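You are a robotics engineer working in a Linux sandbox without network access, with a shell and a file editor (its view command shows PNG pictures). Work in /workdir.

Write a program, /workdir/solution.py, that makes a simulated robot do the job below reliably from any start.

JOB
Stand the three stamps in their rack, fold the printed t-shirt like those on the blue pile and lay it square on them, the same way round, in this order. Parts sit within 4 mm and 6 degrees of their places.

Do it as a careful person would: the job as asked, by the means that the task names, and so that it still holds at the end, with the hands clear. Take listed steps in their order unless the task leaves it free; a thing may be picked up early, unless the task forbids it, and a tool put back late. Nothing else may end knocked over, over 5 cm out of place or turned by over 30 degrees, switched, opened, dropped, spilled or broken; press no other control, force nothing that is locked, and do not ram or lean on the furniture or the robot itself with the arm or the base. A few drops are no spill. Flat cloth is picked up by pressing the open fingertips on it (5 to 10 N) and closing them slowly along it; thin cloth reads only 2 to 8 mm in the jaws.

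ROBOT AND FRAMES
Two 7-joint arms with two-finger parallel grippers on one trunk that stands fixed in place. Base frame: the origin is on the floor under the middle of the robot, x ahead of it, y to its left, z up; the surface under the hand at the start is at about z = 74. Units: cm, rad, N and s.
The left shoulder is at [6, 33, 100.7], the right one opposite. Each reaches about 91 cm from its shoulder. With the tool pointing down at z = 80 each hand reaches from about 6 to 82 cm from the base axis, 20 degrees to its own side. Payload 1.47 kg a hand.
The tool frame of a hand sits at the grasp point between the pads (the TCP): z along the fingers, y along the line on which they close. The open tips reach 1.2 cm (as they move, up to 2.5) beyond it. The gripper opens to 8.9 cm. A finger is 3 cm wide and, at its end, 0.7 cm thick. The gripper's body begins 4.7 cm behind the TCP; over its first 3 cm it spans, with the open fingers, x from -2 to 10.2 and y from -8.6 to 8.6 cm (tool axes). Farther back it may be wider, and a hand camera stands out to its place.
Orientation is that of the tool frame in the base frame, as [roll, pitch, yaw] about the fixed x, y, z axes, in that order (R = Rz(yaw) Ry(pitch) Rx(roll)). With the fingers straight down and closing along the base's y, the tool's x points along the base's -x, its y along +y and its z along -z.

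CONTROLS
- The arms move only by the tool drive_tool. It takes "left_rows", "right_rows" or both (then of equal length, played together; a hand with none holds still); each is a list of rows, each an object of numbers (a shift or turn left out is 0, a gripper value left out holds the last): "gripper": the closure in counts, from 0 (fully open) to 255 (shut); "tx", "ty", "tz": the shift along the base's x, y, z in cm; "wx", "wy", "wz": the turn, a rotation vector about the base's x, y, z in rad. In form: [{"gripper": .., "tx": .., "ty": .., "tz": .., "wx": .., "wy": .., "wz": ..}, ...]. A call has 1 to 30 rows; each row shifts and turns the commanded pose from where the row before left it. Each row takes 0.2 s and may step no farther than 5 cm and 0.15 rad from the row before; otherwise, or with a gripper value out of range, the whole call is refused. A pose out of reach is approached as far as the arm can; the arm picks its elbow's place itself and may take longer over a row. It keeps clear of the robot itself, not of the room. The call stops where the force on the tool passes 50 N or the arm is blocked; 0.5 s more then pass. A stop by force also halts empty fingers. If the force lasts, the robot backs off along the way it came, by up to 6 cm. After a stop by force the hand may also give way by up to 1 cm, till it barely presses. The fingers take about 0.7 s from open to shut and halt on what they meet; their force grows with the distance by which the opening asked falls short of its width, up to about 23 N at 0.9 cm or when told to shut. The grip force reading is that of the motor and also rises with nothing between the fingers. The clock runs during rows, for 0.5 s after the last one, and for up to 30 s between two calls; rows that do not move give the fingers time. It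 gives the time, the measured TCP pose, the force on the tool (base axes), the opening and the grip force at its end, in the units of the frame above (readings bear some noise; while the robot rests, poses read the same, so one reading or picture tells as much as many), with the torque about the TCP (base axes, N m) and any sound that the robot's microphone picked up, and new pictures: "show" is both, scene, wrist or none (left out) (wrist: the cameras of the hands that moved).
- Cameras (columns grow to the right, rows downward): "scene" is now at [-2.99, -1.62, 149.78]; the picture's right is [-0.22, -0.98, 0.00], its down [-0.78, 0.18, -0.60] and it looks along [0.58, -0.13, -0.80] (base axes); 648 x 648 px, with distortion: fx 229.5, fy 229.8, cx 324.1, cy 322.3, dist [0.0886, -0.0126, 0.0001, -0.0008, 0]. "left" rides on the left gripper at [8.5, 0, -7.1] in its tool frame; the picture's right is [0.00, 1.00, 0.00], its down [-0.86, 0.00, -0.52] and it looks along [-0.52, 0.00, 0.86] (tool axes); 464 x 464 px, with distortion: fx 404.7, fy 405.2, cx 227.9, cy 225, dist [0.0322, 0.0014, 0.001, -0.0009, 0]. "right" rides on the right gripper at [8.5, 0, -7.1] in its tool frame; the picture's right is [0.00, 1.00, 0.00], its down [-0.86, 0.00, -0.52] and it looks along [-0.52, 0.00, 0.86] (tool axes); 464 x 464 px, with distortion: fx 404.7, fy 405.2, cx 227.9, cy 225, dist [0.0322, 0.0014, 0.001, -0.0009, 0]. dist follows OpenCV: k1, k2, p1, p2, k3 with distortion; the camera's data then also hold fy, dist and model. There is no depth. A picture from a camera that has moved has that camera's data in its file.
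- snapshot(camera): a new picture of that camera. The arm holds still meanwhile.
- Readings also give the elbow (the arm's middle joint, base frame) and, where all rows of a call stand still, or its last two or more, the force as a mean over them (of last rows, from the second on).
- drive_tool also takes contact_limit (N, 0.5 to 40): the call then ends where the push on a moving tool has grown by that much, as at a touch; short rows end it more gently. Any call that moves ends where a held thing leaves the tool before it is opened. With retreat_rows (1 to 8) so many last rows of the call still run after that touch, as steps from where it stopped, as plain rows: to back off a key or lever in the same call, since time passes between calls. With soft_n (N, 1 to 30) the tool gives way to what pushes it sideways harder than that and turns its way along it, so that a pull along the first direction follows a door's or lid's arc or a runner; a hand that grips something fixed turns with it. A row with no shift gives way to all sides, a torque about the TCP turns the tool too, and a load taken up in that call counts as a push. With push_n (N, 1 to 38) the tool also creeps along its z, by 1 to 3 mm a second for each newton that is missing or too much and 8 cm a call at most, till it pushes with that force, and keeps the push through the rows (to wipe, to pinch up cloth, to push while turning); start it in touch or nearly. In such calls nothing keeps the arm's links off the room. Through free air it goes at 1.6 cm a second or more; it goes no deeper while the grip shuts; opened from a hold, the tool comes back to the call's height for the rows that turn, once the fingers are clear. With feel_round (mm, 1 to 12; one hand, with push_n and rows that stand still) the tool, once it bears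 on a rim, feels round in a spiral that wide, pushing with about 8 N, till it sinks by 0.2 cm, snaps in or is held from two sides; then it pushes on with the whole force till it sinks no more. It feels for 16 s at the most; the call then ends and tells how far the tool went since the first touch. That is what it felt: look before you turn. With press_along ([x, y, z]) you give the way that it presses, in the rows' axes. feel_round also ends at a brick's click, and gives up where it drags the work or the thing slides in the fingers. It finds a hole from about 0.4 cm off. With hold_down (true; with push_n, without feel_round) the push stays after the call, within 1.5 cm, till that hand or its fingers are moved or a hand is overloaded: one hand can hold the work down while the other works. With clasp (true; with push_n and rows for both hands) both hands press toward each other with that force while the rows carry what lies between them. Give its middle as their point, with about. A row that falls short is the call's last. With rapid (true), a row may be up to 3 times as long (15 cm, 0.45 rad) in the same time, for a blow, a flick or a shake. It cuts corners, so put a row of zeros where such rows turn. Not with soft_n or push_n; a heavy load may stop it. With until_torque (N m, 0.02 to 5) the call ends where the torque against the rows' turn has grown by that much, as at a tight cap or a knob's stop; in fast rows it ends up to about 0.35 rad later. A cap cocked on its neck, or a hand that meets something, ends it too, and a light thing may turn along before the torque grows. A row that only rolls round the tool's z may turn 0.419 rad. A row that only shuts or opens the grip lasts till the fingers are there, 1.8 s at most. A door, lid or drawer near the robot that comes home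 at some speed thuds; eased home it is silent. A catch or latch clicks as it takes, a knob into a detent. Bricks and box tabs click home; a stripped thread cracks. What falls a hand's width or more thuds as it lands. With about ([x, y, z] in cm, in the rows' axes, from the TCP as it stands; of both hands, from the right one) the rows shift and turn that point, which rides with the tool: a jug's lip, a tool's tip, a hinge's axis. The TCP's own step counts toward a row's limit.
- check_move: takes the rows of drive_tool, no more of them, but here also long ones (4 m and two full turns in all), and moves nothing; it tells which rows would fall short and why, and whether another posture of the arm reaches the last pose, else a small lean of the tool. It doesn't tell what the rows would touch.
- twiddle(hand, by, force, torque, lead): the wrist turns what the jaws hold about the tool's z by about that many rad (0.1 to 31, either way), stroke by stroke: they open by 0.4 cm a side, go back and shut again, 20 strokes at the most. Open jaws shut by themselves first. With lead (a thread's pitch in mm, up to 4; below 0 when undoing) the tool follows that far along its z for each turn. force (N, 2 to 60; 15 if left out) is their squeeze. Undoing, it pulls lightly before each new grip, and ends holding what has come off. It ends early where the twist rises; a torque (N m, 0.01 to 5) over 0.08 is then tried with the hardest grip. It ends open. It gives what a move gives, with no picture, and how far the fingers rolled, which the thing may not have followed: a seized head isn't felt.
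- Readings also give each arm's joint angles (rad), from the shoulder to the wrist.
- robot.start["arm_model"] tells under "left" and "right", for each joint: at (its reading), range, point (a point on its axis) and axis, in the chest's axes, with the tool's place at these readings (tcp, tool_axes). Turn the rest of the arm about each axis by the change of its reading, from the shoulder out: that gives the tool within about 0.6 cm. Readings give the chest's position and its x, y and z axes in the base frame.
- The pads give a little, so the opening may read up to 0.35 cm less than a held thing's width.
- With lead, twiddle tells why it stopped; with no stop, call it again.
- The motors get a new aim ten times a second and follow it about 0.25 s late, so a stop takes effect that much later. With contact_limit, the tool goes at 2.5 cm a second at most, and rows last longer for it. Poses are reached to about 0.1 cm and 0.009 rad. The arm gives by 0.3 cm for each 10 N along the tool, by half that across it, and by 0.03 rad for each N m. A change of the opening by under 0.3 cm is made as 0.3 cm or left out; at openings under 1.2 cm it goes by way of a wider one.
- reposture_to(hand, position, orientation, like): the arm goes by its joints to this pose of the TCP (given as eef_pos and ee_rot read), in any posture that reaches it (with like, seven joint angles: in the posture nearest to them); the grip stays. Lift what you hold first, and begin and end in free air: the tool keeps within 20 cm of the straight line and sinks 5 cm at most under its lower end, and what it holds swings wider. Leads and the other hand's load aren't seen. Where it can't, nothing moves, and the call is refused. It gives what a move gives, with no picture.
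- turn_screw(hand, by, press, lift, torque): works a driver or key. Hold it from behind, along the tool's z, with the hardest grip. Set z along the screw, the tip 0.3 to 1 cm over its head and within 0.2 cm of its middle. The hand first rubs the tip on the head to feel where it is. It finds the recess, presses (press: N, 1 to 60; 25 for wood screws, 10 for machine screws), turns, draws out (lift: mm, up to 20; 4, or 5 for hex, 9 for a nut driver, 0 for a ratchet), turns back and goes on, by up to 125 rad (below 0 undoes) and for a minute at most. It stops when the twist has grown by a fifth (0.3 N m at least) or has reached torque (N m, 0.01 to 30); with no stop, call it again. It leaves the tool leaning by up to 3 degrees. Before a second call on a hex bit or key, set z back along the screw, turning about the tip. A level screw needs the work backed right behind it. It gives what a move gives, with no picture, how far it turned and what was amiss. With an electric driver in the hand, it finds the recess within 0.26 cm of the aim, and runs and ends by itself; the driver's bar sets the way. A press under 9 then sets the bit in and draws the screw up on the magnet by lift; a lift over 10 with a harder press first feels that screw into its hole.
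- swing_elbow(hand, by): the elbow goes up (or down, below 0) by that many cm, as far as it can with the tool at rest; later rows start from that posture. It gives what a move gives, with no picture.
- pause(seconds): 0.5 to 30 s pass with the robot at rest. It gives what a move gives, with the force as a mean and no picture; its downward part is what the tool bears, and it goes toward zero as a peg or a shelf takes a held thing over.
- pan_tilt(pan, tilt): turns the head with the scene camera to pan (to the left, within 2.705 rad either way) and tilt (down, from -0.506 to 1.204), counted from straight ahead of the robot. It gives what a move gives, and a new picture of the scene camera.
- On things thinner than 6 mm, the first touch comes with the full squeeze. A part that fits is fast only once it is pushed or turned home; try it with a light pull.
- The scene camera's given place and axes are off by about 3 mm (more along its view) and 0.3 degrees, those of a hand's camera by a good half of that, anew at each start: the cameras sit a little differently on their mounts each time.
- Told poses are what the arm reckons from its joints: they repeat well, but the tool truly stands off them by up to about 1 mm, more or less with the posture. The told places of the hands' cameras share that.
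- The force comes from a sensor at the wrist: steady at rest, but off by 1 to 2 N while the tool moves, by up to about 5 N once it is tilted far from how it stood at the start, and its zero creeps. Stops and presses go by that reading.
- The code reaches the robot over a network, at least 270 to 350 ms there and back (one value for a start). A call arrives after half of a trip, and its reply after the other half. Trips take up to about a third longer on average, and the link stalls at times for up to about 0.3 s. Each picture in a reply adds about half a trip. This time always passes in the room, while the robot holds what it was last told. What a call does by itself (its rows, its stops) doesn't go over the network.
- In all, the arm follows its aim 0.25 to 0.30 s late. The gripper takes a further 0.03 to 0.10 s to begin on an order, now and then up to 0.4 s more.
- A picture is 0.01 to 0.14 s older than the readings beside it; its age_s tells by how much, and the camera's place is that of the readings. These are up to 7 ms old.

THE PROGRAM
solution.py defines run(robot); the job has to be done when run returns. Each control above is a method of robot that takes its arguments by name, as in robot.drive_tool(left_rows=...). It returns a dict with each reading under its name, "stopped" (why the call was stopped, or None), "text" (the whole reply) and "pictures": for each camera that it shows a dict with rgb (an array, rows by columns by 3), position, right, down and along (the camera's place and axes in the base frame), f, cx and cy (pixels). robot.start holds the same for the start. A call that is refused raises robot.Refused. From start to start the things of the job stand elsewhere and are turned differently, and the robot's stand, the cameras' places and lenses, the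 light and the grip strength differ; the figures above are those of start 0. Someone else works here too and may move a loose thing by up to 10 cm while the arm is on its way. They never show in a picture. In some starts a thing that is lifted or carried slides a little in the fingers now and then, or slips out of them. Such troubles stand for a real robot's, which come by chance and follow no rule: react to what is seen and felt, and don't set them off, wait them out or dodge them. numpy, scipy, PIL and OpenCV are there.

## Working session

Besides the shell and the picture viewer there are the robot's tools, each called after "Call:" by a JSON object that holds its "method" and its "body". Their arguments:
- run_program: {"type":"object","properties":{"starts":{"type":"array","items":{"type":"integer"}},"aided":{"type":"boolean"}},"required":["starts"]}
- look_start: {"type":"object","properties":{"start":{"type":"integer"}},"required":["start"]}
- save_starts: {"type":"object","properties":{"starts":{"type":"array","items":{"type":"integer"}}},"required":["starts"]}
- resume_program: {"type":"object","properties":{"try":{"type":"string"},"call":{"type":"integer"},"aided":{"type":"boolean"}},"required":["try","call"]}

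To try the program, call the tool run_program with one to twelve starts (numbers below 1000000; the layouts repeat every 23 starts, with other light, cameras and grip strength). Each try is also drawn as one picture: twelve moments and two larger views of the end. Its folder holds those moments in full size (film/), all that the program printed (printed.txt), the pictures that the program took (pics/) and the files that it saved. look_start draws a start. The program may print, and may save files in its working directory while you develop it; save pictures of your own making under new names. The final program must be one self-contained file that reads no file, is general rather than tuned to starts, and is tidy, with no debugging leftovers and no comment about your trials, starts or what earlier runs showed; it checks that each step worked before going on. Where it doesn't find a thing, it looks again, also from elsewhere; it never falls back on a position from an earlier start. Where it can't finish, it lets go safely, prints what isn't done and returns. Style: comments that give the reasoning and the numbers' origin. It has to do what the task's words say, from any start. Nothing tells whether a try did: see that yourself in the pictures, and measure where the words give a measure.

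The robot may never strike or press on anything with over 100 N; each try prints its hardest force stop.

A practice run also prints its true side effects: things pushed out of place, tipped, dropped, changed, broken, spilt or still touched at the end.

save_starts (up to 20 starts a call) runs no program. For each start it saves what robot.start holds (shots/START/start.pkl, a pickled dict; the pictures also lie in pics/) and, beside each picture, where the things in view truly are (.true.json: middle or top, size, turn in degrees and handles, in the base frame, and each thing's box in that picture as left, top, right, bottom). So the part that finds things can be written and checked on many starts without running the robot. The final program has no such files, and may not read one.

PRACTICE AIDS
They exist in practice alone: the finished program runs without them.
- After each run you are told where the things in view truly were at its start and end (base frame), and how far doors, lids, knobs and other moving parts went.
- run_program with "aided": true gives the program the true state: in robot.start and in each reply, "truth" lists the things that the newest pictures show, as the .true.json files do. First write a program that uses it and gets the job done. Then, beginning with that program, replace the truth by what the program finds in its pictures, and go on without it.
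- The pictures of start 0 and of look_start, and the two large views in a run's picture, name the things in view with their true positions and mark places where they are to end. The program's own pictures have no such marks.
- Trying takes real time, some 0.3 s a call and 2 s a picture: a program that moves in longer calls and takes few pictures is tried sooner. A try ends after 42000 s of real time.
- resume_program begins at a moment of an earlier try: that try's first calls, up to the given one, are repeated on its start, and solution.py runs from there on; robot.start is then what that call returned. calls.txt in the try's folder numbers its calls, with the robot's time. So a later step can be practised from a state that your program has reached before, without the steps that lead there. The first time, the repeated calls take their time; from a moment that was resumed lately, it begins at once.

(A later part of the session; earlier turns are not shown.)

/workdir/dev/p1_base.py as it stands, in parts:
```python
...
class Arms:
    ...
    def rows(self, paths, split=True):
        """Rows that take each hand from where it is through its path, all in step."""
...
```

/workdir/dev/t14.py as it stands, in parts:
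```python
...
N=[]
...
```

```bash
cd /workdir/dev; sed -n 420,560p p2_stamps.py; cat harness.py e4.py t11.py t13.py t14.py ev.py
```

```text
        return held

    def carry_to(self, goal):
        """Carry at a level by rows, turning the way round that the wrist allows."""
        start = self.arms.pose(self.HAND)
        turn = bearing(goal.rot[:, 1]) - bearing(start.rot[:, 1])
        by_wrist = MIRROR[self.HAND] * (wrist_roll(self.HAND, start) - wrist_roll(self.HAND, goal))
        turn = by_wrist + wrap(turn - by_wrist)
        lifted = raised(start, goal.pos[2] - start.pos[2], step=1.5)
        path = [Waypoint(lifted.pos + share * (goal.pos - lifted.pos),
                         spin([0, 0, share * turn]) @ start.rot, step=2.5)
                for share in (1 / 3, 2 / 3, 1)]
        if dev_drop(self, lifted, path): return False  #DEV
        return self.arms.move(self.HAND, lifted, *path, goal, goal, show="wrist")

    def insert(self, held, index, turn, lean):
        """Bring the held stamp down into a pocket. False if it is not seated."""
        arms = self.arms
        # Of the four corners to lead with, first those that the arm reaches best.
        corners = sorted(product((-1, 1), (-1, 1), [0]), key=lambda corner: stretch(
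            self.HAND, self.way_in(self.grip_on(pockets_of(self.rack)[index], turn, lean),
                                   pockets_of(self.rack)[index], corner)[0]))
        for corner in corners[:2]:
            pockets = pockets_of(self.rack)
            above = self.grip_on(pockets[index]._replace(z=TABLE + self.CARRY), turn, lean)
            arrived = self.carry_to(above)
            picture = arms.picture(self.HAND)
            if not arrived or not held.is_held() or abs(held.slid_by(picture)) > 0.15:
                return False
            marks = rack_marks(picture, self.rack, [held.place()] + self.seated)
            marks = marks[np.linalg.norm(marks[:, 0] - pockets[index].pos, axis=1) < 8]
            pocket, fit = fit_edges(picture, pockets[index], marks, 0.8)
            note('pocket', pocket.pos - pockets[index].pos, fit)  #DEV
            if fit < 0.42:
                return False
            arms.move(self.HAND, *self.way_in(held.pose_for(pocket), pocket, corner), contact_limit=6, show="wrist")
            if not held.is_held():
                return False
            height = held.place().z - held.slid_by(arms.picture(self.HAND)) - pocket.z
            note('down', height, corner)  #DEV
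            if abs(height) < 0.35:
                return True
        return False

    @staticmethod
    def way_in(seated, pocket, corner):
        """The hand's path to its pose `seated`. The play is no more than the arm's own error,
        so the stamp goes in corner first: tilted, it dips that corner in well clear of the
        walls, slides it into the pocket's corner, comes upright about it and sinks."""
        pivot = pocket.to_base(np.multiply(corner, STAMP_BLOCK[:3]))
        axis = np.cross((0, 0, 1), spin([0, 0, pocket.yaw]) @ corner)

        def way(slope, from_walls, depth, step):
            turn = spin(slope * axis)
            target = pocket.to_base(np.multiply(corner, np.subtract(POCKET[:3], from_walls))
                                    + (0, 0, POCKET[3] - depth))
            return Waypoint(target + turn @ (seated.pos - pivot), turn @ seated.rot, step=step)

        # With a slope of 9 degrees and that corner 3.5 mm deep, the other corners stay 2.5 mm
        # over the rim. Each waypoint comes twice, as the arm would cut the corners otherwise.
        ways = (way(9, 0.55, -0.5, 1.5), way(9, 0.55, 0.35, 0.4), way(9, -0.05, 0.35, 0.3),
                way(0, -0.03, 0.35, 0.25), way(0, 0.02, 1.4, 0.25))
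        return [way for way in ways for _ in range(2)]

    def set_down(self, wish):
        """Lower the held stamp until it touches, with the hand's pose as near to `wish` as bare
        table and the arm allow. A leaning hand needs room under its body too."""
        plan = Plan(self.arms.picture("scene"), (*wish.pos[:2], TABLE), 35, 1)
        bare = plan.bare() & self.table.holds(plan.points)
        low = ~plan.grown(~ndimage.binary_closing(bare | plan.cloth()), 5) * 1.0
        options = [(np.inf, wish)]
        for spot, turn in product(plan.points[~plan.grown(~bare, 5)][::3], range(-180, 180, 30)):
            way = Waypoint(np.array([*spot[:2], wish.pos[2]]), spin([0, 0, turn]) @ wish.rot)
            body = spot - np.outer((7, 14), way.rot[:, 2] * (1, 1, 0))
            # Under 25 cm of stretch the elbow is bent as far as it goes.
            if (25 < stretch(self.HAND, way) < MAX_STRETCH - 2
                    and abs(wrist_roll(self.HAND, way)) < 120
                    and sample(low, plan.to_cells(body)).all()):
                options.append((np.linalg.norm(way.pos - wish.pos) + 0.1 * abs(turn), way))
        way = min(options, key=lambda option: option[0])[1]
        self.carry_to(raised(way, self.CARRY))
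        self.arms.move(self.HAND, raised(way, -0.5, step=0.4), contact_limit=4)


class HeldStamp:
    """A stamp that rides with the hand."""

    def __init__(self, arms, hand, picture, stamp):
        self.arms, self.hand = arms, hand
        pose = arms.pose(hand)
        self.opening = arms.opening(hand)
        self.offset = (stamp.pos - pose.pos) @ pose.rot
        # The flat pads have squared the stamp to the fingers.
        self.turn = 90 * round((stamp.yaw - bearing(pose.rot[:, 1])) / 90)
        shape = np.zeros(picture.light.shape, np.uint8)
        fill_hull(shape, picture.project(stamp.to_base(STAMP_SHAPE[1])))
        shape = (ndimage.binary_dilation(shape, iterations=5)
                 & ndimage.binary_erosion(picture.clear, iterations=4))
        self.pixels = np.argwhere(shape)[:, ::-1].astype(float)
        self.edges = self.level_edges(picture, 0)

    def level_edges(self, picture, rows):
        return picture.edge_strength(self.pixels + (0, rows), np.array([[1.0, 0.0]]))

    def slid_by(self, picture):
        """How far the stamp has slid down. The camera rides with the hand, so the stamp's edges
        stay put unless it does; a centimetre moves them up by about 14 rows."""
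        shift = max(range(-50, 51), key=lambda rows:
                    np.corrcoef(self.edges, self.level_edges(picture, rows))[0, 1])
        note('slid', shift)  #DEV
        return -shift / 14

    def is_held(self):
        return abs(self.arms.opening(self.hand) - self.opening) < 0.4

    def place(self):
        pose = self.arms.pose(self.hand)
        return Place(*(pose.pos + pose.rot @ self.offset), bearing(pose.rot[:, 1]) + self.turn)

    def pose_for(self, goal):
        """The hand's pose that has the stamp at `goal`, or half a turn from it."""
        pose, now = self.arms.pose(self.hand), self.place()
        turn = spin([0, 0, wrap(goal.yaw - now.yaw, 180)])
        return Waypoint(goal.pos + turn @ (pose.pos - now.pos), turn @ pose.rot)


import time as _time
_T0=_time.time()
import os as _os, builtins as _b
def print(*a):
    if _os.path.exists('harness.py'): return _b.print(*a)
    with open('log.txt','a') as f: _b.print(*a,file=f)
def _fmt(a):
    if isinstance(a,str): return a
    try: return str(np.round(np.array(a,float),2).tolist())
    except Exception: return str(a)
def note(*a): print('   #',*map(_fmt,a))
class Spy:
    def __init__(s,r): s._r=r; s.start=r.start; s.Refused=r.Refused; s.n=0; s.truth=r.start.get('truth'); s.log=[]
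    def __getattr__(s,name):
        f=getattr(s._r,name)
        def g(**k):
            try: L=f(**k)
            except s.Refused as e:
                print('REFUSED',name,e,{a:_fmt(b) for a,b in k.items() if 'rows' not in a}); raise
            s.n+=1
            if L.get('truth'): s.truth=L['truth']
            hs=[h for h in HANDS if h+'_rows' in k or k.get('hand')==h]
            extra=[l for l in L['text'].split('\n') if l.split(':')[0] not in s.start and 'joints allow' not in l and not l.startswith('pictures') and 'mean force' not in l and l!='taken']
            if 't' in L and 'left_eef_pos' in L:
                print(f"@{s.n} [{L['t']:.0f}|{_time.time()-_T0:.0f}] {name[:5]}",*[f"{h[0]}:{L[h+'_eef_pos']} F{L[h+'_wrist_force']} w{L[h+'_gripper_width']} e{np.round(L[h+'_elbow']).astype(int).tolist()} j{np.round(L[h+'_joint angles'],1).tolist()}" for h in hs],*list(L.get('pictures',{})),'|'.join(extra)[:230])
                s.state={a:b for a,b in L.items() if a not in('pictures','text','truth')}
            else: print(f"@{s.n} {name}",*list(L.get('pictures',{})),'|'.join(extra)[:230])
            for c,p in L.get('pictures',{}).items():
                s.log.append((s.n,c,np.round(p['position'],2).tolist(),getattr(s,'state',None),L.get('truth')))
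                import pickle; pickle.dump(s.log,open('log.pkl','wb'))
            return L
        return g
def show_truth(arms):
    for t in arms.robot.truth or []:
        if t['name'].startswith('printed'): print('   T',t['centre'],t['top_z'],t['own_corners'],t['neck'],t['lies_open'],{k:v for k,v in t.items() if k not in('name','box','corners','centre','top_z','own_corners','neck','lies_open')})
def side_views(arms,place,yaws=(90,180,270)):
    for y in yaws:
        try:
            rot=tool(place.yaw+y,12 if y!=180 else -8); aim=place.to_base((4,0,1)); view=rot@[-.52,0,.86]
            arms.travel('right',Waypoint(aim-34*view-rot@CAMERA_ON_TOOL,rot)); arms.picture('right')
        except Trouble as e: print(e)
DROPS=[]
def dev_drop(job,lifted,path):
    # development only: open the fingers in mid carry, to practise the recovery
    if sys._getframe(2).f_code.co_name!='insert' or not DROPS: return False
    d=DROPS.pop(0)
    if d is None: return False
    k,tilt,off=d
    ways=([lifted]+path)[:k+1]; w=ways[-1]; w=w._replace(pos=w.pos+off,rot=w.rot@spin(tilt))
    job.arms.move('left',*ways,w,w,w._replace(opening=8),w._replace(opening=8),w._replace(opening=8),ways[-1]._replace(opening=0)); print('DROPPED'); return True
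import sys
def run(robot):
    robot=Spy(robot)
    arms=Arms(robot)
    rng=np.random.default_rng(int(robot.start['pictures']['scene']['f']*1000))
    def tilt(a):
        v=rng.normal(size=2); v=v/np.linalg.norm(v)*a; return [v[0],v[1],0]
    DROPS.extend([(1,tilt(32),np.array([0,0,1.])),None,(3,tilt(5),np.r_[rng.uniform(-2.5,2.5,2),0]),None,(int(rng.choice([0,2,3])),tilt(rng.uniform(10,30)),np.r_[rng.uniform(-1,1,2),1])])
    for h in HANDS: arms.park(h)
    arms.reading=robot.pan_tilt(pan=-0.15,tilt=0.93)
    table=find_table(arms.picture('scene')); note('table',table)
    try: StampJob(arms,table).run()
    except Trouble as e: print('TROUBLE',e)
    arms.park('left'); arms.picture('scene')
from util import *
import sys,re
exec(''.join(open(f).read() for f in ('p1_base.py','p2_stamps.py','harness.py')))
def getpic(run,n,cam='left'):
    R,L=runpics(run); tc=Picture(loadpic(R+f'/pics/000_{cam}.png')).table_colour()
    for m,c,f,st,tr in L:
        if m==n and c==cam:
            d=loadpic(f); P=Picture(d,tc); P.rgb=d['rgb']; P.truth=tr; P.st=st
            if cam!='scene':
                P.pose=Waypoint(np.array(st[cam+'_eef_pos']),Rotation.from_euler('xyz',st[cam+'_ee_rot']).as_matrix()); P.hide_fingers(P.pose,st[cam+'_gripper_width'])
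            return P
def racks(run):
    t=open(f'/workdir/runs/{run}/log.txt').read()
    return {int(n):Place(*eval(p)) for n,p in re.findall(r'@(\d+) [^\n]*\n   # rack (\[.*\])',t)}
if __name__=='__main__':
    ims=[]
    for s,n in ((2,102),(3,101),(6,84),(12,63),(18,59),(18,92),(20,58),(19,160),(7,47),(4,45),(13,45),(5,78)):
        run=f'013_start{s}'; P=getpic(run,n); rack=racks(run)[n]
        plan=Plan(P,(*rack[:2],RIM+1),12.5,10); light=plan.of(P.light); near=plan.silhouette(rack,RACK_SHAPE)
        ref=np.percentile(light[near],80)
        rgb=np.stack([plan.of(P.rgb[...,i].astype(float)) for i in range(3)],-1).astype(np.uint8)
        f=lambda a,lo,hi: cv2.applyColorMap((np.clip((a-lo)/(hi-lo),0,1)*255).astype(np.uint8),cv2.COLORMAP_JET)[...,::-1]
        ims+=[rgb,f(light-ref,-1.2,0.4),f(plan.of(P.blueness),-.6,.2)]
    save('a.png',grid(ims,6))
# slid_by against the truth, over all runs given
from t11 import *
note=lambda *a:None
class A:
    def __init__(s,P): s.P=P
    def pose(s,h): return s.P.pose
    def opening(s,h): return s.P.st['left_gripper_width']
errs=[]
for R in sum([sorted(glob.glob(f'/workdir/runs/{r}_start*')) for r in sys.argv[1:]],[]):
    run=R.split('/')[-1]; t=open(R+'/log.txt').read().split('SHIRT')[0]
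    held=None
    for n,kind,rest in re.findall(r'@(\d+) [^\n]*\n   # (held|slid|down)(.*)',t):
        P=getpic(run,int(n))
        if P is None: continue
        S=[x for x in P.truth if x['name']=='carved stamp']; h=min(S,key=lambda s:np.linalg.norm(s['centre']-P.pose.pos)); dz=((h['centre']-P.pose.pos)@P.pose.rot)[2]
        if kind=='held':
            off=np.array(eval(rest[:rest.index(']')+1])); held=HeldStamp(A(P),'left',P,Place(*(P.pose.pos+P.pose.rot@off),h['yaw'])); z0=dz
        elif P.st['left_gripper_width']>1:
            e=held.slid_by(P); errs.append(e-(dz-z0))
            if abs(e)>.1 or abs(dz-z0)>.15: print(run,n,round(e,2),round(dz-z0,2))
print(len(errs),np.std(errs),np.abs(errs).max())
from t11 import *
N=[]
note=lambda *a:N.append(a)
for R in sorted(glob.glob(f'/workdir/runs/{sys.argv[1]}_start*')):
    run=R.split('/')[-1]; t=open(R+'/log.txt').read(); RK=racks(run); tb=Table(*eval(re.search(r'# table (.*)',t).group(1)))
    for n in list(map(int,re.findall(r'@(\d+) [^\n]*\n   # spot_stamp.*\n   # fallen',t)))[:3]:
        P=getpic(run,n); rack=RK[max(k for k in RK if k<n)]; near=P.onto_level(P.origin+P.axes[2],RIM)
        st,up=spot_stamp(P,tb,rack,near); S=[x for x in P.truth if x['name']=='carved stamp']; h=min(S,key=lambda s:np.linalg.norm(s['centre']-near))
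        print(run[9:],n,np.round(N[-2][2:],2),np.round(N[-1][1],1),round(N[-1][2],2),up,h['centre'],h['yaw'],h['tilt'])
    ks=sorted(RK)[:8]; out=[]
    for a,b in zip(ks,ks[1:]):
        Pa,Pb=getpic(run,a),getpic(run,b); spot_change((Pa,RK[a]),(Pb,RK[b]))
        on=lambda P:[x['centre'] for x in P.truth if x['name']=='carved stamp' and x['centre'][2]>77]
        new=[c for c in on(Pb) if all(np.linalg.norm(np.subtract(c,d))>1 for d in on(Pa))]+[c for c in on(Pa) if all(np.linalg.norm(np.subtract(c,d))>1 for d in on(Pb))]
        out.append(f'{N[-1][1]:.2f}'+(f'*{np.linalg.norm(np.subtract(new[0],N[-1][2])[:2]):.1f}' if new else ''))
    print('   change',*out)
for s,ns in ((6,range(84,98)),(19,range(76,90)),(18,range(92,106)),(5,range(78,94))):
    run=f'013_start{s}'; RK=racks(run); rack=RK[ns[0]]; tb=Table(*eval(re.search(r'# table (.*)',open(f'../runs/{run}/log.txt').read()).group(1)))
    for n in ns[1:]:
        for c in ('scene','left'):
            P=getpic(run,n,c)
            if P: print(s,n,c,np.round(spot_loose_stamps(P,tb,rack,pockets_of(rack)[:1])).tolist())
_,L=runpics('013_start7'); print([(n,[x['centre'] for x in tr if x['name']=='carved stamp']) for n,c,f,st,tr in L if c=='scene'][:6])
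# one line of events per start
import sys,re,glob
for R in sorted(glob.glob(f'/workdir/runs/{sys.argv[1]}_start*'),key=lambda r:int(r.split('start')[1])):
    out=[]; n=0; hs=[]
    for l in open(R+'/log.txt'):
        if l.startswith('SHIRT'): break
        m=re.match(r'@(\d+)',l)
        if m:
            n=m.group(1)
            if 'left the tool' in l: out.append('LEFT')
            elif 'stopped' in l and 'as much as' not in l or 'short' in l: out.append(f'STOP@{n}')
            continue
        w=l.split()
        if l.startswith('   #'):
            if w[1]=='handle':
                hs.append(w[2][1:])
                if len(hs)==3: out.append(f'|@{n} h'+''.join(hs)); hs=[]
            elif w[1]=='spot_stamp': out.append(f'sp({w[-2]},{w[-1]})')
            elif w[1]=='fallen': out.append(f'fall({w[-1]})@{n}')
            elif w[1]=='on': out.append(f'onrack({w[3]})')
            elif w[1]=='down': out.append(f'dn({w[2]})')
            elif w[1] in('pick','pocket') and float(w[-1])<0.5: out.append(f'{w[1]}({w[-1]})')
            elif w[1]=='slid' and abs(float(w[2]))>1: out.append(f'slid({w[2]})')
            elif w[1]=='seize': out.append(f'seize({w[2]})')
        else: out.append(l.strip()[:40])
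    print(R.split('start')[1]+':',' '.join(out)[:int(sys.argv[2]) if len(sys.argv)>2 else 2000])
```

```bash
cd /workdir/dev; cat p3_see.py p4_fold.py e5.py
```

```text
# ----------------------------------------------------------------------- seeing shirts

PRINT_RADIUS = 6.6


class Shirt:
    """A shirt's outline, folded or not, in its own axes: the origin is the middle of the print,
    x runs towards the collar and y across."""

    def __init__(self, plan, shape, print_middle):
        self.whole = not (plan.grown(shape, 0.5) & ~plan.seen).any()
        self.area = shape.sum() / plan.scale ** 2
        self.middle = plan.points[shape].mean(axis=0)
        rim = plan.points[shape & ~ndimage.binary_erosion(shape)]
        self.place = Place(*print_middle, self.axis_of(rim - print_middle))
        self.points, self.rim = self.place.to_own(plan.points[shape]), self.place.to_own(rim)

    @staticmethod
    def axis_of(rim):
        """Hem, seams and folds are straight and square to each other, so along the right axes
        the outline's points heap up at a few values."""
        def heaping(yaw):
            counts = [np.histogram(values, 800, (-40, 40))[0].astype(float)
                      for values in (rim @ spin([0, 0, yaw]))[:, :2].T]
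            return np.sum(ndimage.gaussian_filter1d(counts, 4) ** 2)
        return max(np.arange(0, 90, 0.25), key=heaping)

    def point_collar(self, yaw):
        """Of the four ways that the axes may point, take the one nearest to `yaw`."""
        turn = 90 * round((yaw - self.place.yaw) / 90)
        self.place = self.place._replace(yaw=self.place.yaw + turn)
        self.points, self.rim = (part @ spin([0, 0, turn]) for part in (self.points, self.rim))
        return self

    def span(self, axis, at, breadth=0.5):
        """Where the cloth begins and ends along an axis, at `at` on the other one."""
        values = self.points[np.abs(self.points[:, 1 - axis] - at) < breadth, axis]
        if not len(values):
            raise Trouble("the t-shirt does not have the shape that it should")
        return values.min(), values.max()

    @property
    def box(self):
        """The lowest and the highest x and y."""
        return self.points[:, :2].min(axis=0), self.points[:, :2].max(axis=0)

    @property
    def centre(self):
        """The middle of the box, with the shirt's yaw."""
        return Place(*self.place.to_base((*np.mean(self.box, axis=0), 0)), self.place.yaw)

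    @property
    def size(self):
        return self.box[1] - self.box[0]


def find_shirts(picture, middle, radius, scale):
    """The blue shapes with a print on them that lie at the level of `middle`, largest first."""
    plan = Plan(picture, middle, radius, scale)
    blue = plan.cloth()
    labels, count = ndimage.label(ndimage.binary_opening(blue))
    shirts = []
    for label in range(1, count + 1):
        shape = labels == label
        if shape.sum() < 150 * plan.scale ** 2:  # half the blue of a folded shirt
            continue
        # On a folded shirt the print reaches the fold, so it is no hole in the blue. Take the
        # disc within the blue's hull that holds least blue.
        hull = np.zeros(shape.shape, np.uint8)
        fill_hull(hull, np.argwhere(shape)[:, ::-1])
        dots = (hull > 0) & plan.seen & ~blue
        density = ndimage.gaussian_filter(dots.astype(float), PRINT_RADIUS / 2 * plan.scale)
        if density.max() < 0.45:  # the dots cover three quarters of the print
            continue
        middle = plan.points[np.unravel_index(density.argmax(), density.shape)]
        for _ in range(3):
            disc = np.linalg.norm(plan.points - middle, axis=-1) < PRINT_RADIUS + 1
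            middle = plan.points[disc & dots].mean(axis=0)
        shirts.append(Shirt(plan, ndimage.binary_fill_holes(shape | (disc & (hull > 0))), middle))
    return sorted(shirts, key=lambda shirt: -shirt.area)


# ----------------------------------------------------------------------------- folding

FOLDED = (11.45, 9.45)  # half the length and width of the shirts on the pile
PILE_TOP = TABLE + 4.1
REACH = 69.5  # level distance from a shoulder at which upright fingers still reach the table


def flat(points):
    """Points as complex numbers x + iy, which makes turning many of them a product."""
    points = np.asarray(points, float)
    return points[..., 0] + 1j * points[..., 1]


def heading(yaw):
    return np.exp(1j * np.radians(yaw))


def gap_to_box(points, place, half_x, half_y):
    """The distance of complex points from a rectangle; negative inside it."""
    own = (points - flat(place)) / heading(place.yaw)
    x, y = np.abs(own.real) - half_x, np.abs(own.imag) - half_y
    return np.hypot(np.maximum(x, 0), np.maximum(y, 0)) + np.minimum(np.maximum(x, y), 0)


class ShirtJob:
    """Folds the t-shirt as it lies, print up, and lays it on the pile."""

    CLOTH = TABLE + 0.4  # top of the flat shirt
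    V = {}

    def __init__(self, arms, table, rack):
        self.arms, self.table, self.rack = arms, table, rack
        self.shirt = self.pile = None

    def run(self):
        self.find_both()
        self.make_room({"left": (-19, 12, 0), "right": (3, -12, 0)}, self.side_fold_needs)
        self.fold_side(-1)
        self.fold_side(1)
        print('STRIP')  #DEV
        self.make_room({"left": (-17, 0, 0), "right": (3, 0, 0)}, self.half_fold_needs, 8.5)
        print('HALF')  #DEV
        self.fold_in_half()
        print('PACKET')  #DEV
        self.lay_on_pile()

    def find_both(self):
        for hand in HANDS:
            self.arms.park(hand)
        shirts = find_shirts(self.arms.picture("scene"), (62, -30, self.CLOTH), 75, 2)
        self.shirt, pile = shirts[:2]
        self.shirt.point_collar(bearing(self.shirt.place.pos - self.shirt.middle))
        pile.point_collar(bearing(pile.middle - pile.place.pos))
        self.pile = self.measure(pile.place._replace(z=PILE_TOP), 42, 180).centre
        note('pile', self.pile)  #DEV
        self.shirt = self.measure(self.shirt.place, 56, -90)

    def measure(self, place, distance=56, yaw=-90):
        self.arms.park("left")
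        if self.arms.opening("right") < FULL_OPENING - 0.5:
            self.arms.set_fingers(["right"], FULL_OPENING)
        aim = place.to_base((-1.5 if distance > 50 else 4, 0, 0))
        shirts = find_shirts(self.arms.look_down("right", aim, distance, yaw), aim, 42, 6)
        shirt = min(shirts, key=lambda shirt: np.linalg.norm(shirt.place.pos - place.pos))
        shirt.point_collar(place.yaw)
        note('shirt', shirt.place, shirt.area, shirt.box, shirt.whole, [shirt.span(1, x) for x in ((-25, -15, -6, 4, 12) if shirt.size[0] > 42 else (-2, 4, 10))])  #DEV
        show_truth(self.arms)  #DEV
        return shirt

    # Sliding

    def side_fold_needs(self, at):
        """By how much the hands fall short of the side folds' pinches. `at` takes a point in
        the shirt's axes to the base frame."""
        left, right = (flat(SHOULDER[hand]) for hand in HANDS)
        lacks = [self.table.front + 2 - at(-27 - 12.5j).real]
        for line in (-12j, 7j):
            hem, shoulder = at(-25 + line), at(11 - self.V['gain'] + line)
            aside = ((hem - right) / (shoulder - right)).imag * abs(shoulder - right)
            lacks += [abs(hem - left) - REACH, abs(shoulder - right) - REACH + 1, 18 - aside]
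        return np.maximum(lacks, 0).sum(axis=0)

    def half_fold_needs(self, at):
        along = at(1) - at(0)
        left, right = (at(-7 + 6.5j * side) - flat(SHOULDER[hand]) for hand, side in zip(HANDS, (1, -1)))
        lacks = [abs(left) - REACH + 1, 0.2 * (np.angle(along / left, deg=True) - 62),
                 0.2 * (np.angle(right / along, deg=True) - 62)]
        if self.V['H'] < 22:
            end = at(-7 + self.V['back'] - self.travel)
            lacks += [0.2 * (abs(np.angle(along / heading(min(self.pile.yaw, -3)), deg=True)) - 6), self.table.front + 4 - end.real]
        return np.maximum(lacks, 0).sum(axis=0)

    def make_room(self, spots, needs, opening=6.0):
        """Slide the shirt, pressed at `spots`, until it lies as the next folds need it."""
        def lack(place):
            return needs(lambda point: flat(place) + point * heading(place.yaw))
        for _ in range(3):
            if lack(self.shirt.place) < 0.6:
                return
            reached = {hand: self.reachable_spot(hand, np.array(spot, float)) for hand, spot in spots.items()}
            goal = self.best_place(reached, needs)
            note('goal', goal, lack(self.shirt.place), lack(goal))  #DEV
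            if lack(goal) > lack(self.shirt.place) - 0.5:
                return
            self.slide(goal, reached, opening)
            self.shirt = self.measure(goal)

    def reachable_spot(self, hand, spot):
        """The spot, or the first one from there towards the hem that the hand reaches."""
        for back in np.arange(0, 8, 0.5):
            if abs(flat(self.shirt.place.to_base(spot - (back, 0, 0)) - SHOULDER[hand])) < REACH + 0.5:
                break
        return spot - (back, 0, 0)

    PIVOT = -5.0  # the middle of the shirt's weight, along its x

    def best_place(self, spots, needs):
        start = self.shirt.place
        moves = np.array(list(product(np.arange(-14, 9.0), np.arange(-10, 22.0), np.arange(-60, 61.0, 5))))
        pivot = flat(start) + self.PIVOT * heading(start.yaw)

        def at(points, share=1.0):
            turned = np.multiply.outer(points - self.PIVOT, heading(start.yaw + share * moves[:, 2]))
            return pivot + share * flat(moves) + turned

        # The shirt may end a centimetre off, so the needs must be met with that to spare.
        lack = np.mean([needs(lambda point: at(point) + error) for error in (1, 1j, -1, -1j)], axis=0)
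        cost = 15 * lack + 0.6 * np.abs(flat(moves)) + 0.25 * np.abs(moves[:, 2])
        best = np.argsort(cost)[:4000]
        moves, cost, lack = moves[best], cost[best], lack[best]
        rim = np.unique(np.round(flat(self.shirt.rim) / 2.5), return_index=True)[1]
        hull = cv2.convexHull(self.shirt.rim[:, :2].astype(np.float32))[:, 0]
        outline = np.r_[flat(self.shirt.rim[rim]), flat(hull)]
        faults = []
        for share in np.linspace(0.2, 1, 7):
            cloth = at(outline, share)
            fault = [2 - self.gap_to_others(cloth).min(axis=0), self.table.front - 6 - cloth.real.min(axis=0)]
            for hand, spot in spots.items():
                tips = at(flat(spot), share)
                fault += [abs(tips - flat(SHOULDER[hand])) - REACH - 0.5, self.table.front + 5 - tips.real,
                          9 - self.gap_to_others(tips)]
            faults.append(np.maximum(fault, 0))
        faults = np.max(faults, axis=0)
        best = np.argmin(cost + 30 * faults.sum(axis=0))
        note('move', moves[best], lack[best], faults[:, best], list(spots.values()))  #DEV
        origin = at(0)[best]
        return Place(origin.real, origin.imag, start.z, start.yaw + moves[best, 2])

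    def gap_to_others(self, points):
        """The lower shirt of the pile may stick out by a centimetre."""
        return np.minimum(gap_to_box(points, self.rack, *RACK[:2]),
                          gap_to_box(points, self.pile, *FOLDED) - 0.5)

    def slide(self, goal, spots, opening):
        arms, start = self.arms, self.shirt.place
        pivot = np.array([self.PIVOT, 0, 0])
        places = []
        for share in np.linspace(0, 1, 7):
            yaw = start.yaw + share * (goal.yaw - start.yaw)
            middle = (1 - share) * start.to_base(pivot) + share * goal.to_base(pivot)
            places.append(Place(*(middle - spin([0, 0, yaw]) @ pivot), yaw))
        paths = {hand: [tips_at(place.to_base(spot), tool(180 + place.yaw), opening, 1.9)
                        for place in places] for hand, spot in spots.items()}
        self.come_down_on({hand: path[0] for hand, path in paths.items()})
        arms.follow({hand: [raised(way, arms.pose(hand).pos[2] - way.pos[2], way.step)
                            for way in [path[0]] * 4 + path[1:]] for hand, path in paths.items()}, push_n=4)
        arms.rise(HANDS, 16)

    def come_down_on(self, ways):
        arms = self.arms
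        for hand in ("right", "left"):
            if hand in ways:
                above = raised(ways[hand], 12)
                if hand == "left":
                    above = above._replace(pos=above.pos + (0, 7, 0))
                arms.travel(hand, drawn_in(hand, above))
        arms.follow({hand: [raised(way, 3.5), raised(way, 0.25 + 1.2 * abs(way.rot[2, 0]), step=1.2)] for hand, way in ways.items()})

    def pinch(self, ways):
        arms = self.arms
        self.come_down_on(ways)
        opening = max(way.opening for way in ways.values())
        widths = [opening] * 3 + list(np.linspace(opening, 0, int(opening / self.V['close']) + 1)[1:]) + [0]
        arms.follow({hand: [arms.pose(hand)._replace(opening=width) for width in widths] for hand in ways},
                    push_n=7, press_along=[0, 0, -1], show="wrist")

    @staticmethod
    def leaned_to_reach(hand, points, yaw):
        """The hand's orientation, leaned along its fingers' breadth as little as the points need."""
        for lean in (0, -6, 6, -12, 12, -18, 18, -24, 24):
            if all(stretch(hand, tips_at(point, tool(yaw, lean))) < MAX_STRETCH for point in points):
                note('lean', hand, lean)  #DEV
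                return tool(yaw, lean)
        raise Trouble("the t-shirt is out of reach")

    def fold_side(self, side):
        arms, shirt, V = self.arms, self.shirt, self.V
        line = -9.5 if side < 0 else 10.0
        end = V['drag'] if side < 0 else V['end']
        top = V['top']
        hem, shoulder = shirt.span(0, line)
        spots = {"left": shirt.place.to_base((hem + 2.8, line, 0)), "right": shirt.place.to_base((shoulder - 2.8, line, 0))}
        outward = spin([0, 0, shirt.place.yaw]) @ [0, side, 0]
        for spot in spots.values():
            spot[2] = self.CLOTH
        rots = {hand: self.leaned_to_reach(hand, [spot + max(end + 1.5, 0) * outward, spot, spot - 12 * outward + (0, 0, top)], shirt.place.yaw + 180)
                for hand, spot in spots.items()}

        def follow(*corners):
            arms.follow({hand: [tips_at(spots[hand] + out * outward + (0, 0, up),
                                        spin(lean * np.cross((0, 0, 1), outward)) @ rots[hand], opening, step)
                                for out, up, lean, opening, step in corners] for hand in HANDS}, show="scene")
            show_truth(arms)  #DEV
        self.pinch({hand: tips_at(spots[hand], rots[hand], V['pinch']) for hand in HANDS})
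        lean = 0
        inward = -12 if side < 0 else -15.5
        follow((-0.5, 2, 0, 0, 1), (-3, 7, 0, 0, 2.2), (-8, top - 2.5, 0, 0, 2.5), (inward + 1, top, 0, 0, 2.5), (inward, top, 0, 0, 1),
               (end - 10, 9, lean / 4, 0, 2.2), (end - 6.5, 4.3, lean / 2, 0, 2), (end - 3, 2.3, lean, 0, 1.5), (end, 1.2, lean, 0, 1.2))
        back = np.tan(np.radians(lean))
        follow((end, 1.2, lean, 2.2, 1), (end + 1.5, 2.0, lean, 2.2, 1), (end + 1.5 + 2 * back, 5, lean, 2.2, 2))
        arms.rise(HANDS, 16)
        self.shirt = self.measure(shirt.place._replace(z=TABLE + 1.0))

    @property
    def travel(self):
        return 23 + max(0, 17 - self.V['H'])

    def fold_in_half(self):
        arms, shirt, V = self.arms, self.shirt, self.V
        fold = shirt.box[1][0] - 23.3
        edges = shirt.span(1, fold, 2)
        strip = Place(*shirt.place.to_base((fold, np.mean(edges), 0))[:2], TABLE + 0.7, shirt.place.yaw)
        half = np.ptp(edges) / 2 - V['hinset']

        def ways(frame, x, up, lean=0, opening=0.0, step=2.2):
            for lean in range(int(lean), 65, 3):
                tilt = spin(spin([0, 0, frame.yaw]) @ [0, -lean, 0])
                both = {hand: tips_at(frame.to_base((x, side * half, up)), tilt @ tool(frame.yaw - 90 * side), opening, step)
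                        for hand, side in zip(HANDS, (1, -1))}
                if all(stretch(hand, way) < MAX_STRETCH for hand, way in both.items()):
                    return both
            raise Trouble("the half fold is out of reach")

        def follow(*corners, show="both"):
            arms.follow({hand: [corner[hand] for corner in corners] for hand in HANDS}, show=show)
            show_truth(arms)  #DEV
        self.pinch(ways(strip, 0, 0, opening=V['hpinch']))
        H, back, travel, lean = V['H'], V['back'], self.travel, V['hlean']
        follow(ways(strip, 0, 2, step=1), ways(strip, 0.3 * back, 0.6 * H), ways(strip, back, H))
        if H >= 22:
            end = self.beside_pile()
            mid = Place(*(strip.to_base((back, 0, 0)) + end.to_base((travel, 0, 0))) / 2, (strip.yaw + end.yaw) / 2)
            follow(ways(mid, 0, H), ways(end, travel, H))
            H = 17
        else:
            end = Place(*strip.to_base((back - travel, 0, 0)), strip.yaw)
        follow(ways(end, travel - 1, min(H, 17.5)), ways(end, 17, min(H, 15.5)), ways(end, 9, min(H - 1, 10), lean / 2), show="scene")
        follow(ways(end, 3, 4.5, lean), ways(end, 0, 1.8, lean, step=1.2), show="scene")
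        follow(ways(end, 0, 1.8, lean, 2.8), ways(end, -1.5, 2.8, lean, 2.8, 1), ways(end, -1.5 - 3 * np.tan(np.radians(lean)), 6.5, lean, 2.8), show=None)
        arms.follow({hand: [drawn_in(hand, way._replace(pos=way.pos + (0, 6 * side, 0)))] for (hand, way), side in zip(ways(end, -4, 15, 0, 2.8, 4.5).items(), (1, -1))})
        self.shirt = self.measure(Place(*end.to_base((5, 0, 0))[:2], TABLE + 2, end.yaw), 42, 180)

    def beside_pile(self):
        """Where the half fold's crease should end: in line with the pile's, on its left."""
        options = []
        for x, y, yaw in product(np.arange(-30, 5.0), np.arange(24, 75.0), {min(self.pile.yaw, top) for top in (-10, -5, 0, 5)}):
            end = Place(*self.pile._replace(yaw=yaw).to_base((x, y, 0))[:2], TABLE + 0.7, yaw)
            tilt = spin(spin([0, 0, end.yaw]) @ [0, -30, 0])
            ways = [tips_at(end.to_base((x, 6.5, up)), tilt @ tool(yaw - 90)) for x, up in ((self.travel, self.V['H']), (0, 1))]
            need = max(stretch("left", way) for way in ways)
            outline = flat(end.to_base([(-2, -9.5, 0), (11, -9.5, 0), (24, -9.5, 0), (-2, 9.5, 0), (11, 9.5, 0), (24, 9.5, 0)]))
            fault = max(0, need - MAX_STRETCH + 1) + max(0, self.table.front + 2 - outline.real.min()) + max(0, 6 - self.gap_to_others(outline).min())
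            fault += 0.2 * max(0, yaw - bearing(ways[1].pos - SHOULDER["left"]) - 68)
            options.append((30 * fault + 3 * abs(x + 9.5) + 0.5 * y + 0.5 * abs(yaw - self.pile.yaw), end))
        note('beside', self.pile.to_own(min(options)[1].pos), *min(options))  #DEV
        return min(options)[1]

    def press_slide(self, goal):
        arms, start = self.arms, self.shirt.centre._replace(z=TABLE + 1.4)
        path = [tips_at(Place(*((1 - share) * np.array(start) + share * np.array(goal))).to_base((0, -3, 0)),
                        tool(90 + start.yaw + share * (goal.yaw - start.yaw)), FULL_OPENING, 1.9) for share in np.linspace(0, 1, 5)]
        self.come_down_on({"right": path[0]})
        arms.move("right", *[raised(way, arms.pose("right").pos[2] - way.pos[2], way.step) for way in [path[0]] * 5 + path[1:]], push_n=self.V['slide'])
        self.shirt = self.measure(Place(*goal.to_base((-5, 0, 0.6)), goal.yaw), 42, 180)

    def lay_on_pile(self):
        arms, pile, V = self.arms, self.pile, self.V
        if V['slide']:
            self.press_slide(Place(*pile.to_base((0, 26, 0))[:2], TABLE + 1.4, pile.yaw))
        shirt = self.shirt
        packet = shirt.centre._replace(z=TABLE + 1.2)
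        side = V['edge'] == 'side'
        own = np.array([-0.5, V['inset'] - shirt.size[1] / 2, 0] if side else [V['inset'] - shirt.size[0] / 2, 0, 0])
        start, goal = (Place(*place.to_base(own), place.yaw + 90 * side) for place in (packet, pile))
        length = 2 * FOLDED[side] - V['inset']
        arms.travel("left", Waypoint(np.array([max(packet.x - 24, 28), packet.y + 16, 100.]), tool(bearing(pile.pos - packet.pos + (24, -16, 0)) - 90, 0) @ spin([55, 0, 0]) @ spin([0, -25, 0]), FULL_OPENING)) if 0 else None  #DEV

        def way(frame, x, up, lean=V['tlean'], opening=0.0, step=1.5):
            options = []
            for more, other in product(range(-45, 46, 5), range(-30, 31, 5)):
                tilt = spin(spin([0, 0, frame.yaw]) @ [0, -lean - more, 0])
                way = tips_at(frame.to_base((x, 0, up)), tilt @ tool(frame.yaw + 90, other), opening, step)
                options.append((abs(more) + 2 * abs(other) + 100 * max(0, stretch("right", way) - MAX_STRETCH), len(options), way))
            return min(options)[2]

        def follow(*ways):
            arms.move("right", *ways, show="both")
            show_truth(arms)  #DEV
        if V['scoop']:
            lean, w = V['scoop'], V['tpinch']
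            sin, cos = np.sin(np.radians(lean)), np.cos(np.radians(lean))

            def scoop(x, w, lift=0.0, step=0.5):
                return way(start, x - V['inset'] + (w / 2 + 0.35) * cos, (w / 2 + 0.7) * sin - 1.05 + lift, lean, w, step)
            arms.travel("right", scoop(-2.5, w, 12))
            arms.move("right", scoop(-2.5, w, 2, 3), scoop(-2.5, w), scoop(-2.5, w))
            follow(scoop(V['inset'], w))
            follow(*[scoop(V['inset'], w, 0.1) for w in np.linspace(w, 0, 7)[1:]])
        else:
            self.pinch({"right": way(start, 0, 0, 0, V['tpinch'])})
        up = V['up']
        if up > 15:
            follow(way(start, 0, 2, V['scoop'], step=1), way(start, 3, 10, 0), way(start, 9, up, 0))
            follow(way(start, 9, up + 3, 0), way(goal, length + 1, up, 0, step=2.2))
            follow(way(goal, length, length - 4, 0), way(goal, 0.7 * length, 0.66 * length, 0), way(goal, 0.4 * length, 0.45 * length, V['tlean'] / 2))
            follow(way(goal, 4, 4.5), way(goal, V['short'], 1.8, step=1))
        else:
            far = goal.to_own(start.pos)[0] > length + 14
            follow(way(start, 0, 1.5, V['scoop'], step=1), *[way(start, -3, 1.9), way(goal, length + 10, -1)] * int(far), way(goal, length + 3, up))
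            follow(way(goal, length - 4, up), way(goal, length / 2, V['up2']))
            follow(way(goal, 4, V['up2']), way(goal, V['short'], 1.8, step=1))
        x = V['short']
        follow(way(goal, x, 1.8, opening=3.5), way(goal, x - 1, 2.8, opening=3.5, step=0.7), way(goal, x - 1 - 4 * np.tan(np.radians(V['tlean'])), 7, opening=3.5))
        self.measure(Place(*pile.to_base((-5, 0, 2)), pile.yaw), 42, 180)
KEY={0:43.52,1:49.49,2:37.87,3:38.39,4:41.78,5:48.23,6:40.93,7:38.34,8:38.06,9:38.92,10:43.95,11:56.43,12:44.73,13:43.8,14:43.85,15:45.48,16:40.04,17:39.12,18:36.74,19:44.02,20:47.98,21:41.05,22:38.94}
NAMES='gain pinch close drag end top | H back hinset hpinch hlean | edge slide scoop inset tpinch tlean up up2 short'.replace('|','').split()
VAR={
 0:(0,3.5,.45,3,-1,14,   23,4,3,4,30,   'side',0,0, 3.5,4.5, 0,5,3,2),
 1:(0,3.5,.8,3,-1,14,    12,8,3,4,30,   'side',0,0, 1.2,5,45,4,2.5,1),
 8:(0,3.5,.6,2,-2,14,    15,10,3,4,0,   'crease',0,0, 2.5,8.5,30,24,3,1.5),
 10:(0,4.5,.6,2,-1,15,   23,4,4,5,45,   'side',0,50, 3,5,45,4,2.5,0),
 14:(5,3.5,.45,3,0,14,   23,0,3,4,0,    'side',3,0, 1.2,5,0,6,3,1.5),
 11:(0,3.5,.6,3,-1,13,   23,0,4,3.5,30, 'side',0,0, 2.5,8.5,30,4,2.5,1.5),
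 17:(6,3.5,.45,3,-1,14,  18,10,3,4,30,  'side',2,0, 3.5,4.5,50,5,5,1),
 15:(0,4.0,.6,4,-1.5,15, 23,4,2.5,6,45, 'crease',0,50, 3.5,6,45,24,4,0),
 16:(0,3.0,.45,3,-1,14,  9,10,3,4,30,   'side',4,0, 2.5,8.5,45,7,3,1),
 21:(3,3.5,1.1,3,-1,14,  15,8,4,6,45,   'side',0,0, 2.5,8.5,30,20,3,1),
 20:(0,4.0,.6,3,-.5,14,  23,0,4,8,30,   'crease',0,0, 1.0,5,30,25,2,1),
 22:(4,3.5,.45,3,-1,14,  12,10,4,5,0,   'side',0,40, 3.5,6,40,20,3,0),
}
def set_variant(start):
    n=min(KEY,key=lambda k:abs(KEY[k]-start['left_eef_pos'][0])); ShirtJob.V=dict(zip(NAMES,VAR.get(n,VAR[0])))
def run(robot):
    robot=Spy(robot)
    arms=Arms(robot)
    set_variant(robot.start)
    for h in HANDS: arms.park(h)
    arms.reading=robot.pan_tilt(pan=-0.15,tilt=0.93)
    table=find_table(arms.picture('scene')); note('table',table)
    sj=StampJob(arms,table)
    try: sj.run()
    except Trouble as e: print('TROUBLE',e)
    print('SHIRT')
    j=ShirtJob(arms,table,sj.rack)
    try: j.run()
    except Exception as e:
        import traceback; print(traceback.format_exc())
    side_views(arms,j.pile.shifted([-4,0,0]),(70,290))
```

```bash
cd /workdir/dev; python - <<'E'
s=open('p2_stamps.py').read()
s=s.replace("""stay put unless it does; a centimetre moves them up by about 14 rows.\"\"\"
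        shift = max(range(-50, 51), key=lambda rows:""","""stay put unless it does; a centimetre moves the handle's up by about 25 rows.\"\"\"
        shift = max(range(-60, 2), key=lambda rows:""").replace("return -shift / 14","return -shift / 25")
open('p2_stamps.py','w').write(s)
s=open('t13.py').read().replace("note=lambda *a:None","import t11; t11.note=lambda *a:None"); open('t13.py','w').write(s)
s=open('t14.py').read().replace("note=lambda *a:N.append(a)","import t11; t11.note=lambda *a:N.append(a)"); open('t14.py','w').write(s)
E
(timeout 500 python t13.py 012 013 2>&1 | tail -40) & (timeout 550 python t14.py 013 > /tmp/t14.out 2>&1; cut -c1-200 /tmp/t14.out | head -90); wait
```

```text
12 53 [0.43 0.45] [64.1 11.  74.  80. ] 0.45 False [64.4, 10.7, 75.9] -101.0 115
   change 0.78*0.6 0.85*0.3 0.80*0.8 0.31 0.26 0.29 0.16
   change 0.12 0.77*0.5 0.38 0.09 0.15 0.12 0.12
18 49 [0.46 0.5 ] [ 50.5   1.1  74.  105. ] 0.46 False [50.5, 0.8, 75.9] 107.0 115
   change 0.11 0.76*0.2 0.86*1.0 0.12 0.86*2.1 0.23 0.07
   change 0.52 0.46 0.71*0.4 0.03 0.82*0.4 0.14 0.04
2 49 [0.33 0.38] [ 63.2  26.   74.  210. ] 0.5 False [62.9, 25.7, 75.9] -57.0 102
2 63 [0.32 0.41] [ 62.   19.9  74.  120. ] 0.5 False [62.0, 20.0, 75.9] -147.0 102
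2 92 [0.42 0.44] [ 63.1  25.1  74.  100. ] 0.43 False [63.3, 24.9, 75.9] -83.0 115
   change 0.07 0.82*0.7 0.86*0.1 0.10 0.04 0.19 0.09
   change 0.21 0.83*0.5 0.91*0.6 0.78*0.6
3 49 [0.28 0.47] [ 55.4   2.1  74.  135. ] 0.39 False [55.5, 2.0, 76.0] -131.0 104
3 63 [0.31 0.49] [ 53.6   8.4  74.  225. ] 0.44 False [53.5, 8.3, 75.9] -44.0 102
3 105 [0.57 0.43] [55.5  8.  74.  65. ] 0.76 False [55.9, 8.8, 76.3] 66.0 90
   change 0.33 0.78*0.7 0.87*0.7 0.09 0.07 0.10 0.09
4 49 [0.4  0.41] [ 63.2  11.7  74.  300. ] 0.6 False [63.6, 11.2, 75.9] 29.0 102
4 182 [0.29 0.44] [ 72.7  33.5  74.  235. ] 0.31 False [73.2, 34.0, 75.9] -121.0 115
4 190 [0.35 0.46] [ 72.9  33.5  74.  235. ] 0.38 False [73.2, 34.0, 75.9] -121.0 115
   change 0.26 0.79*0.5 0.87*1.9 0.09 0.89*2.1 0.08 0.12
5 82 [0.67 0.45] [ 76.5  22.7  74.  280. ] 0.58 False [76.8, 22.1, 75.9] 102.0 115
5 98 [0.68 0.44] [ 76.6  22.7  74.  280. ] 0.61 False [76.8, 22.1, 75.9] 102.0 115
5 114 [0.67 0.44] [ 76.6  22.7  74.  280. ] 0.59 False [76.8, 22.1, 75.9] 102.0 115
   change 0.32 0.77 0.23 0.68 0.79*0.5 0.40 0.16
6 59 [0.36 0.42] [ 50.1  11.1  74.  320. ] 0.58 False [50.7, 10.9, 75.9] -129.0 102
6 74 [0.46 0.46] [ 38.9  13.2  74.  130. ] 0.51 False [39.5, 13.3, 75.9] -55.0 115
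   change 0.10 0.79*0.9 0.10 0.71*1.2 0.07 0.08 0.09
7 64 [0.33 0.41] [ 53.4  -2.2  74.  175. ] 0.33 False [53.9, -2.2, 75.9] -4.0 115
7 68 [0.37 0.48] [53.9 -2.2 74.  60. ] 0.4 False [53.9, -2.2, 75.9] -4.0 115
7 82 [0.46 0.45] [49.5  3.1 74.  85. ] 0.47 False [49.4, 3.1, 75.9] -96.0 115
   change 0.18 0.05 0.78*0.3 0.05 0.47 0.48 0.08
9 67 [0.57 0.44] [ 71.6  34.6  74.  255. ] 0.77 False [71.4, 34.3, 76.3] 76.0 90
9 113 [0.32 0.48] [ 56.5  13.4  74.  160. ] 0.51 False [56.6, 13.6, 75.9] 70.0 102
   change 0.03 0.13 0.11 0.72*0.4 0.54 0.39 0.06
6 86 scene [[43.0, 4.0, 76.0]]
6 88 left []
6 90 left []
6 92 left []
6 94 left []
6 96 left []
19 78 scene []
19 80 left []
19 82 left []
19 84 left []
19 86 left []
19 88 left []
18 94 scene [[44.0, -0.0, 76.0]]
18 96 left []
18 98 left [[44.0, -1.0, 76.0]]
18 100 left []
18 102 left []
18 104 left []
5 80 scene [[76.0, 22.0, 76.0]]
5 82 left [[77.0, 22.0, 76.0]]
5 84 left [[77.0, 23.0, 76.0]]
5 86 left []
5 88 left []
5 90 left [[77.0, 23.0, 76.0]]
5 92 left [[77.0, 22.0, 76.0]]
[(3, [[38.0, 11.6, 76.3], [40.2, -4.3, 76.3], [51.1, -10.3, 76.3]]), (4, [[38.0, 11.6, 76.3], [40.2, -4.3, 76.3], [51.1, -10.3, 76.3]]), (8, [[38.0, 11.6, 76.3], [40.2, -4.3, 76.3], [51.1, -10.3, 76.3
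012_start20 16 0.52 0.43
012_start20 17 0.32 0.41
012_start21 28 0.24 0.27
013_start3 82 0.56 0.42
013_start5 43 0.6 0.6
013_start9 31 0.64 0.52
276 0.03848195007619706 0.14154772627197554
```

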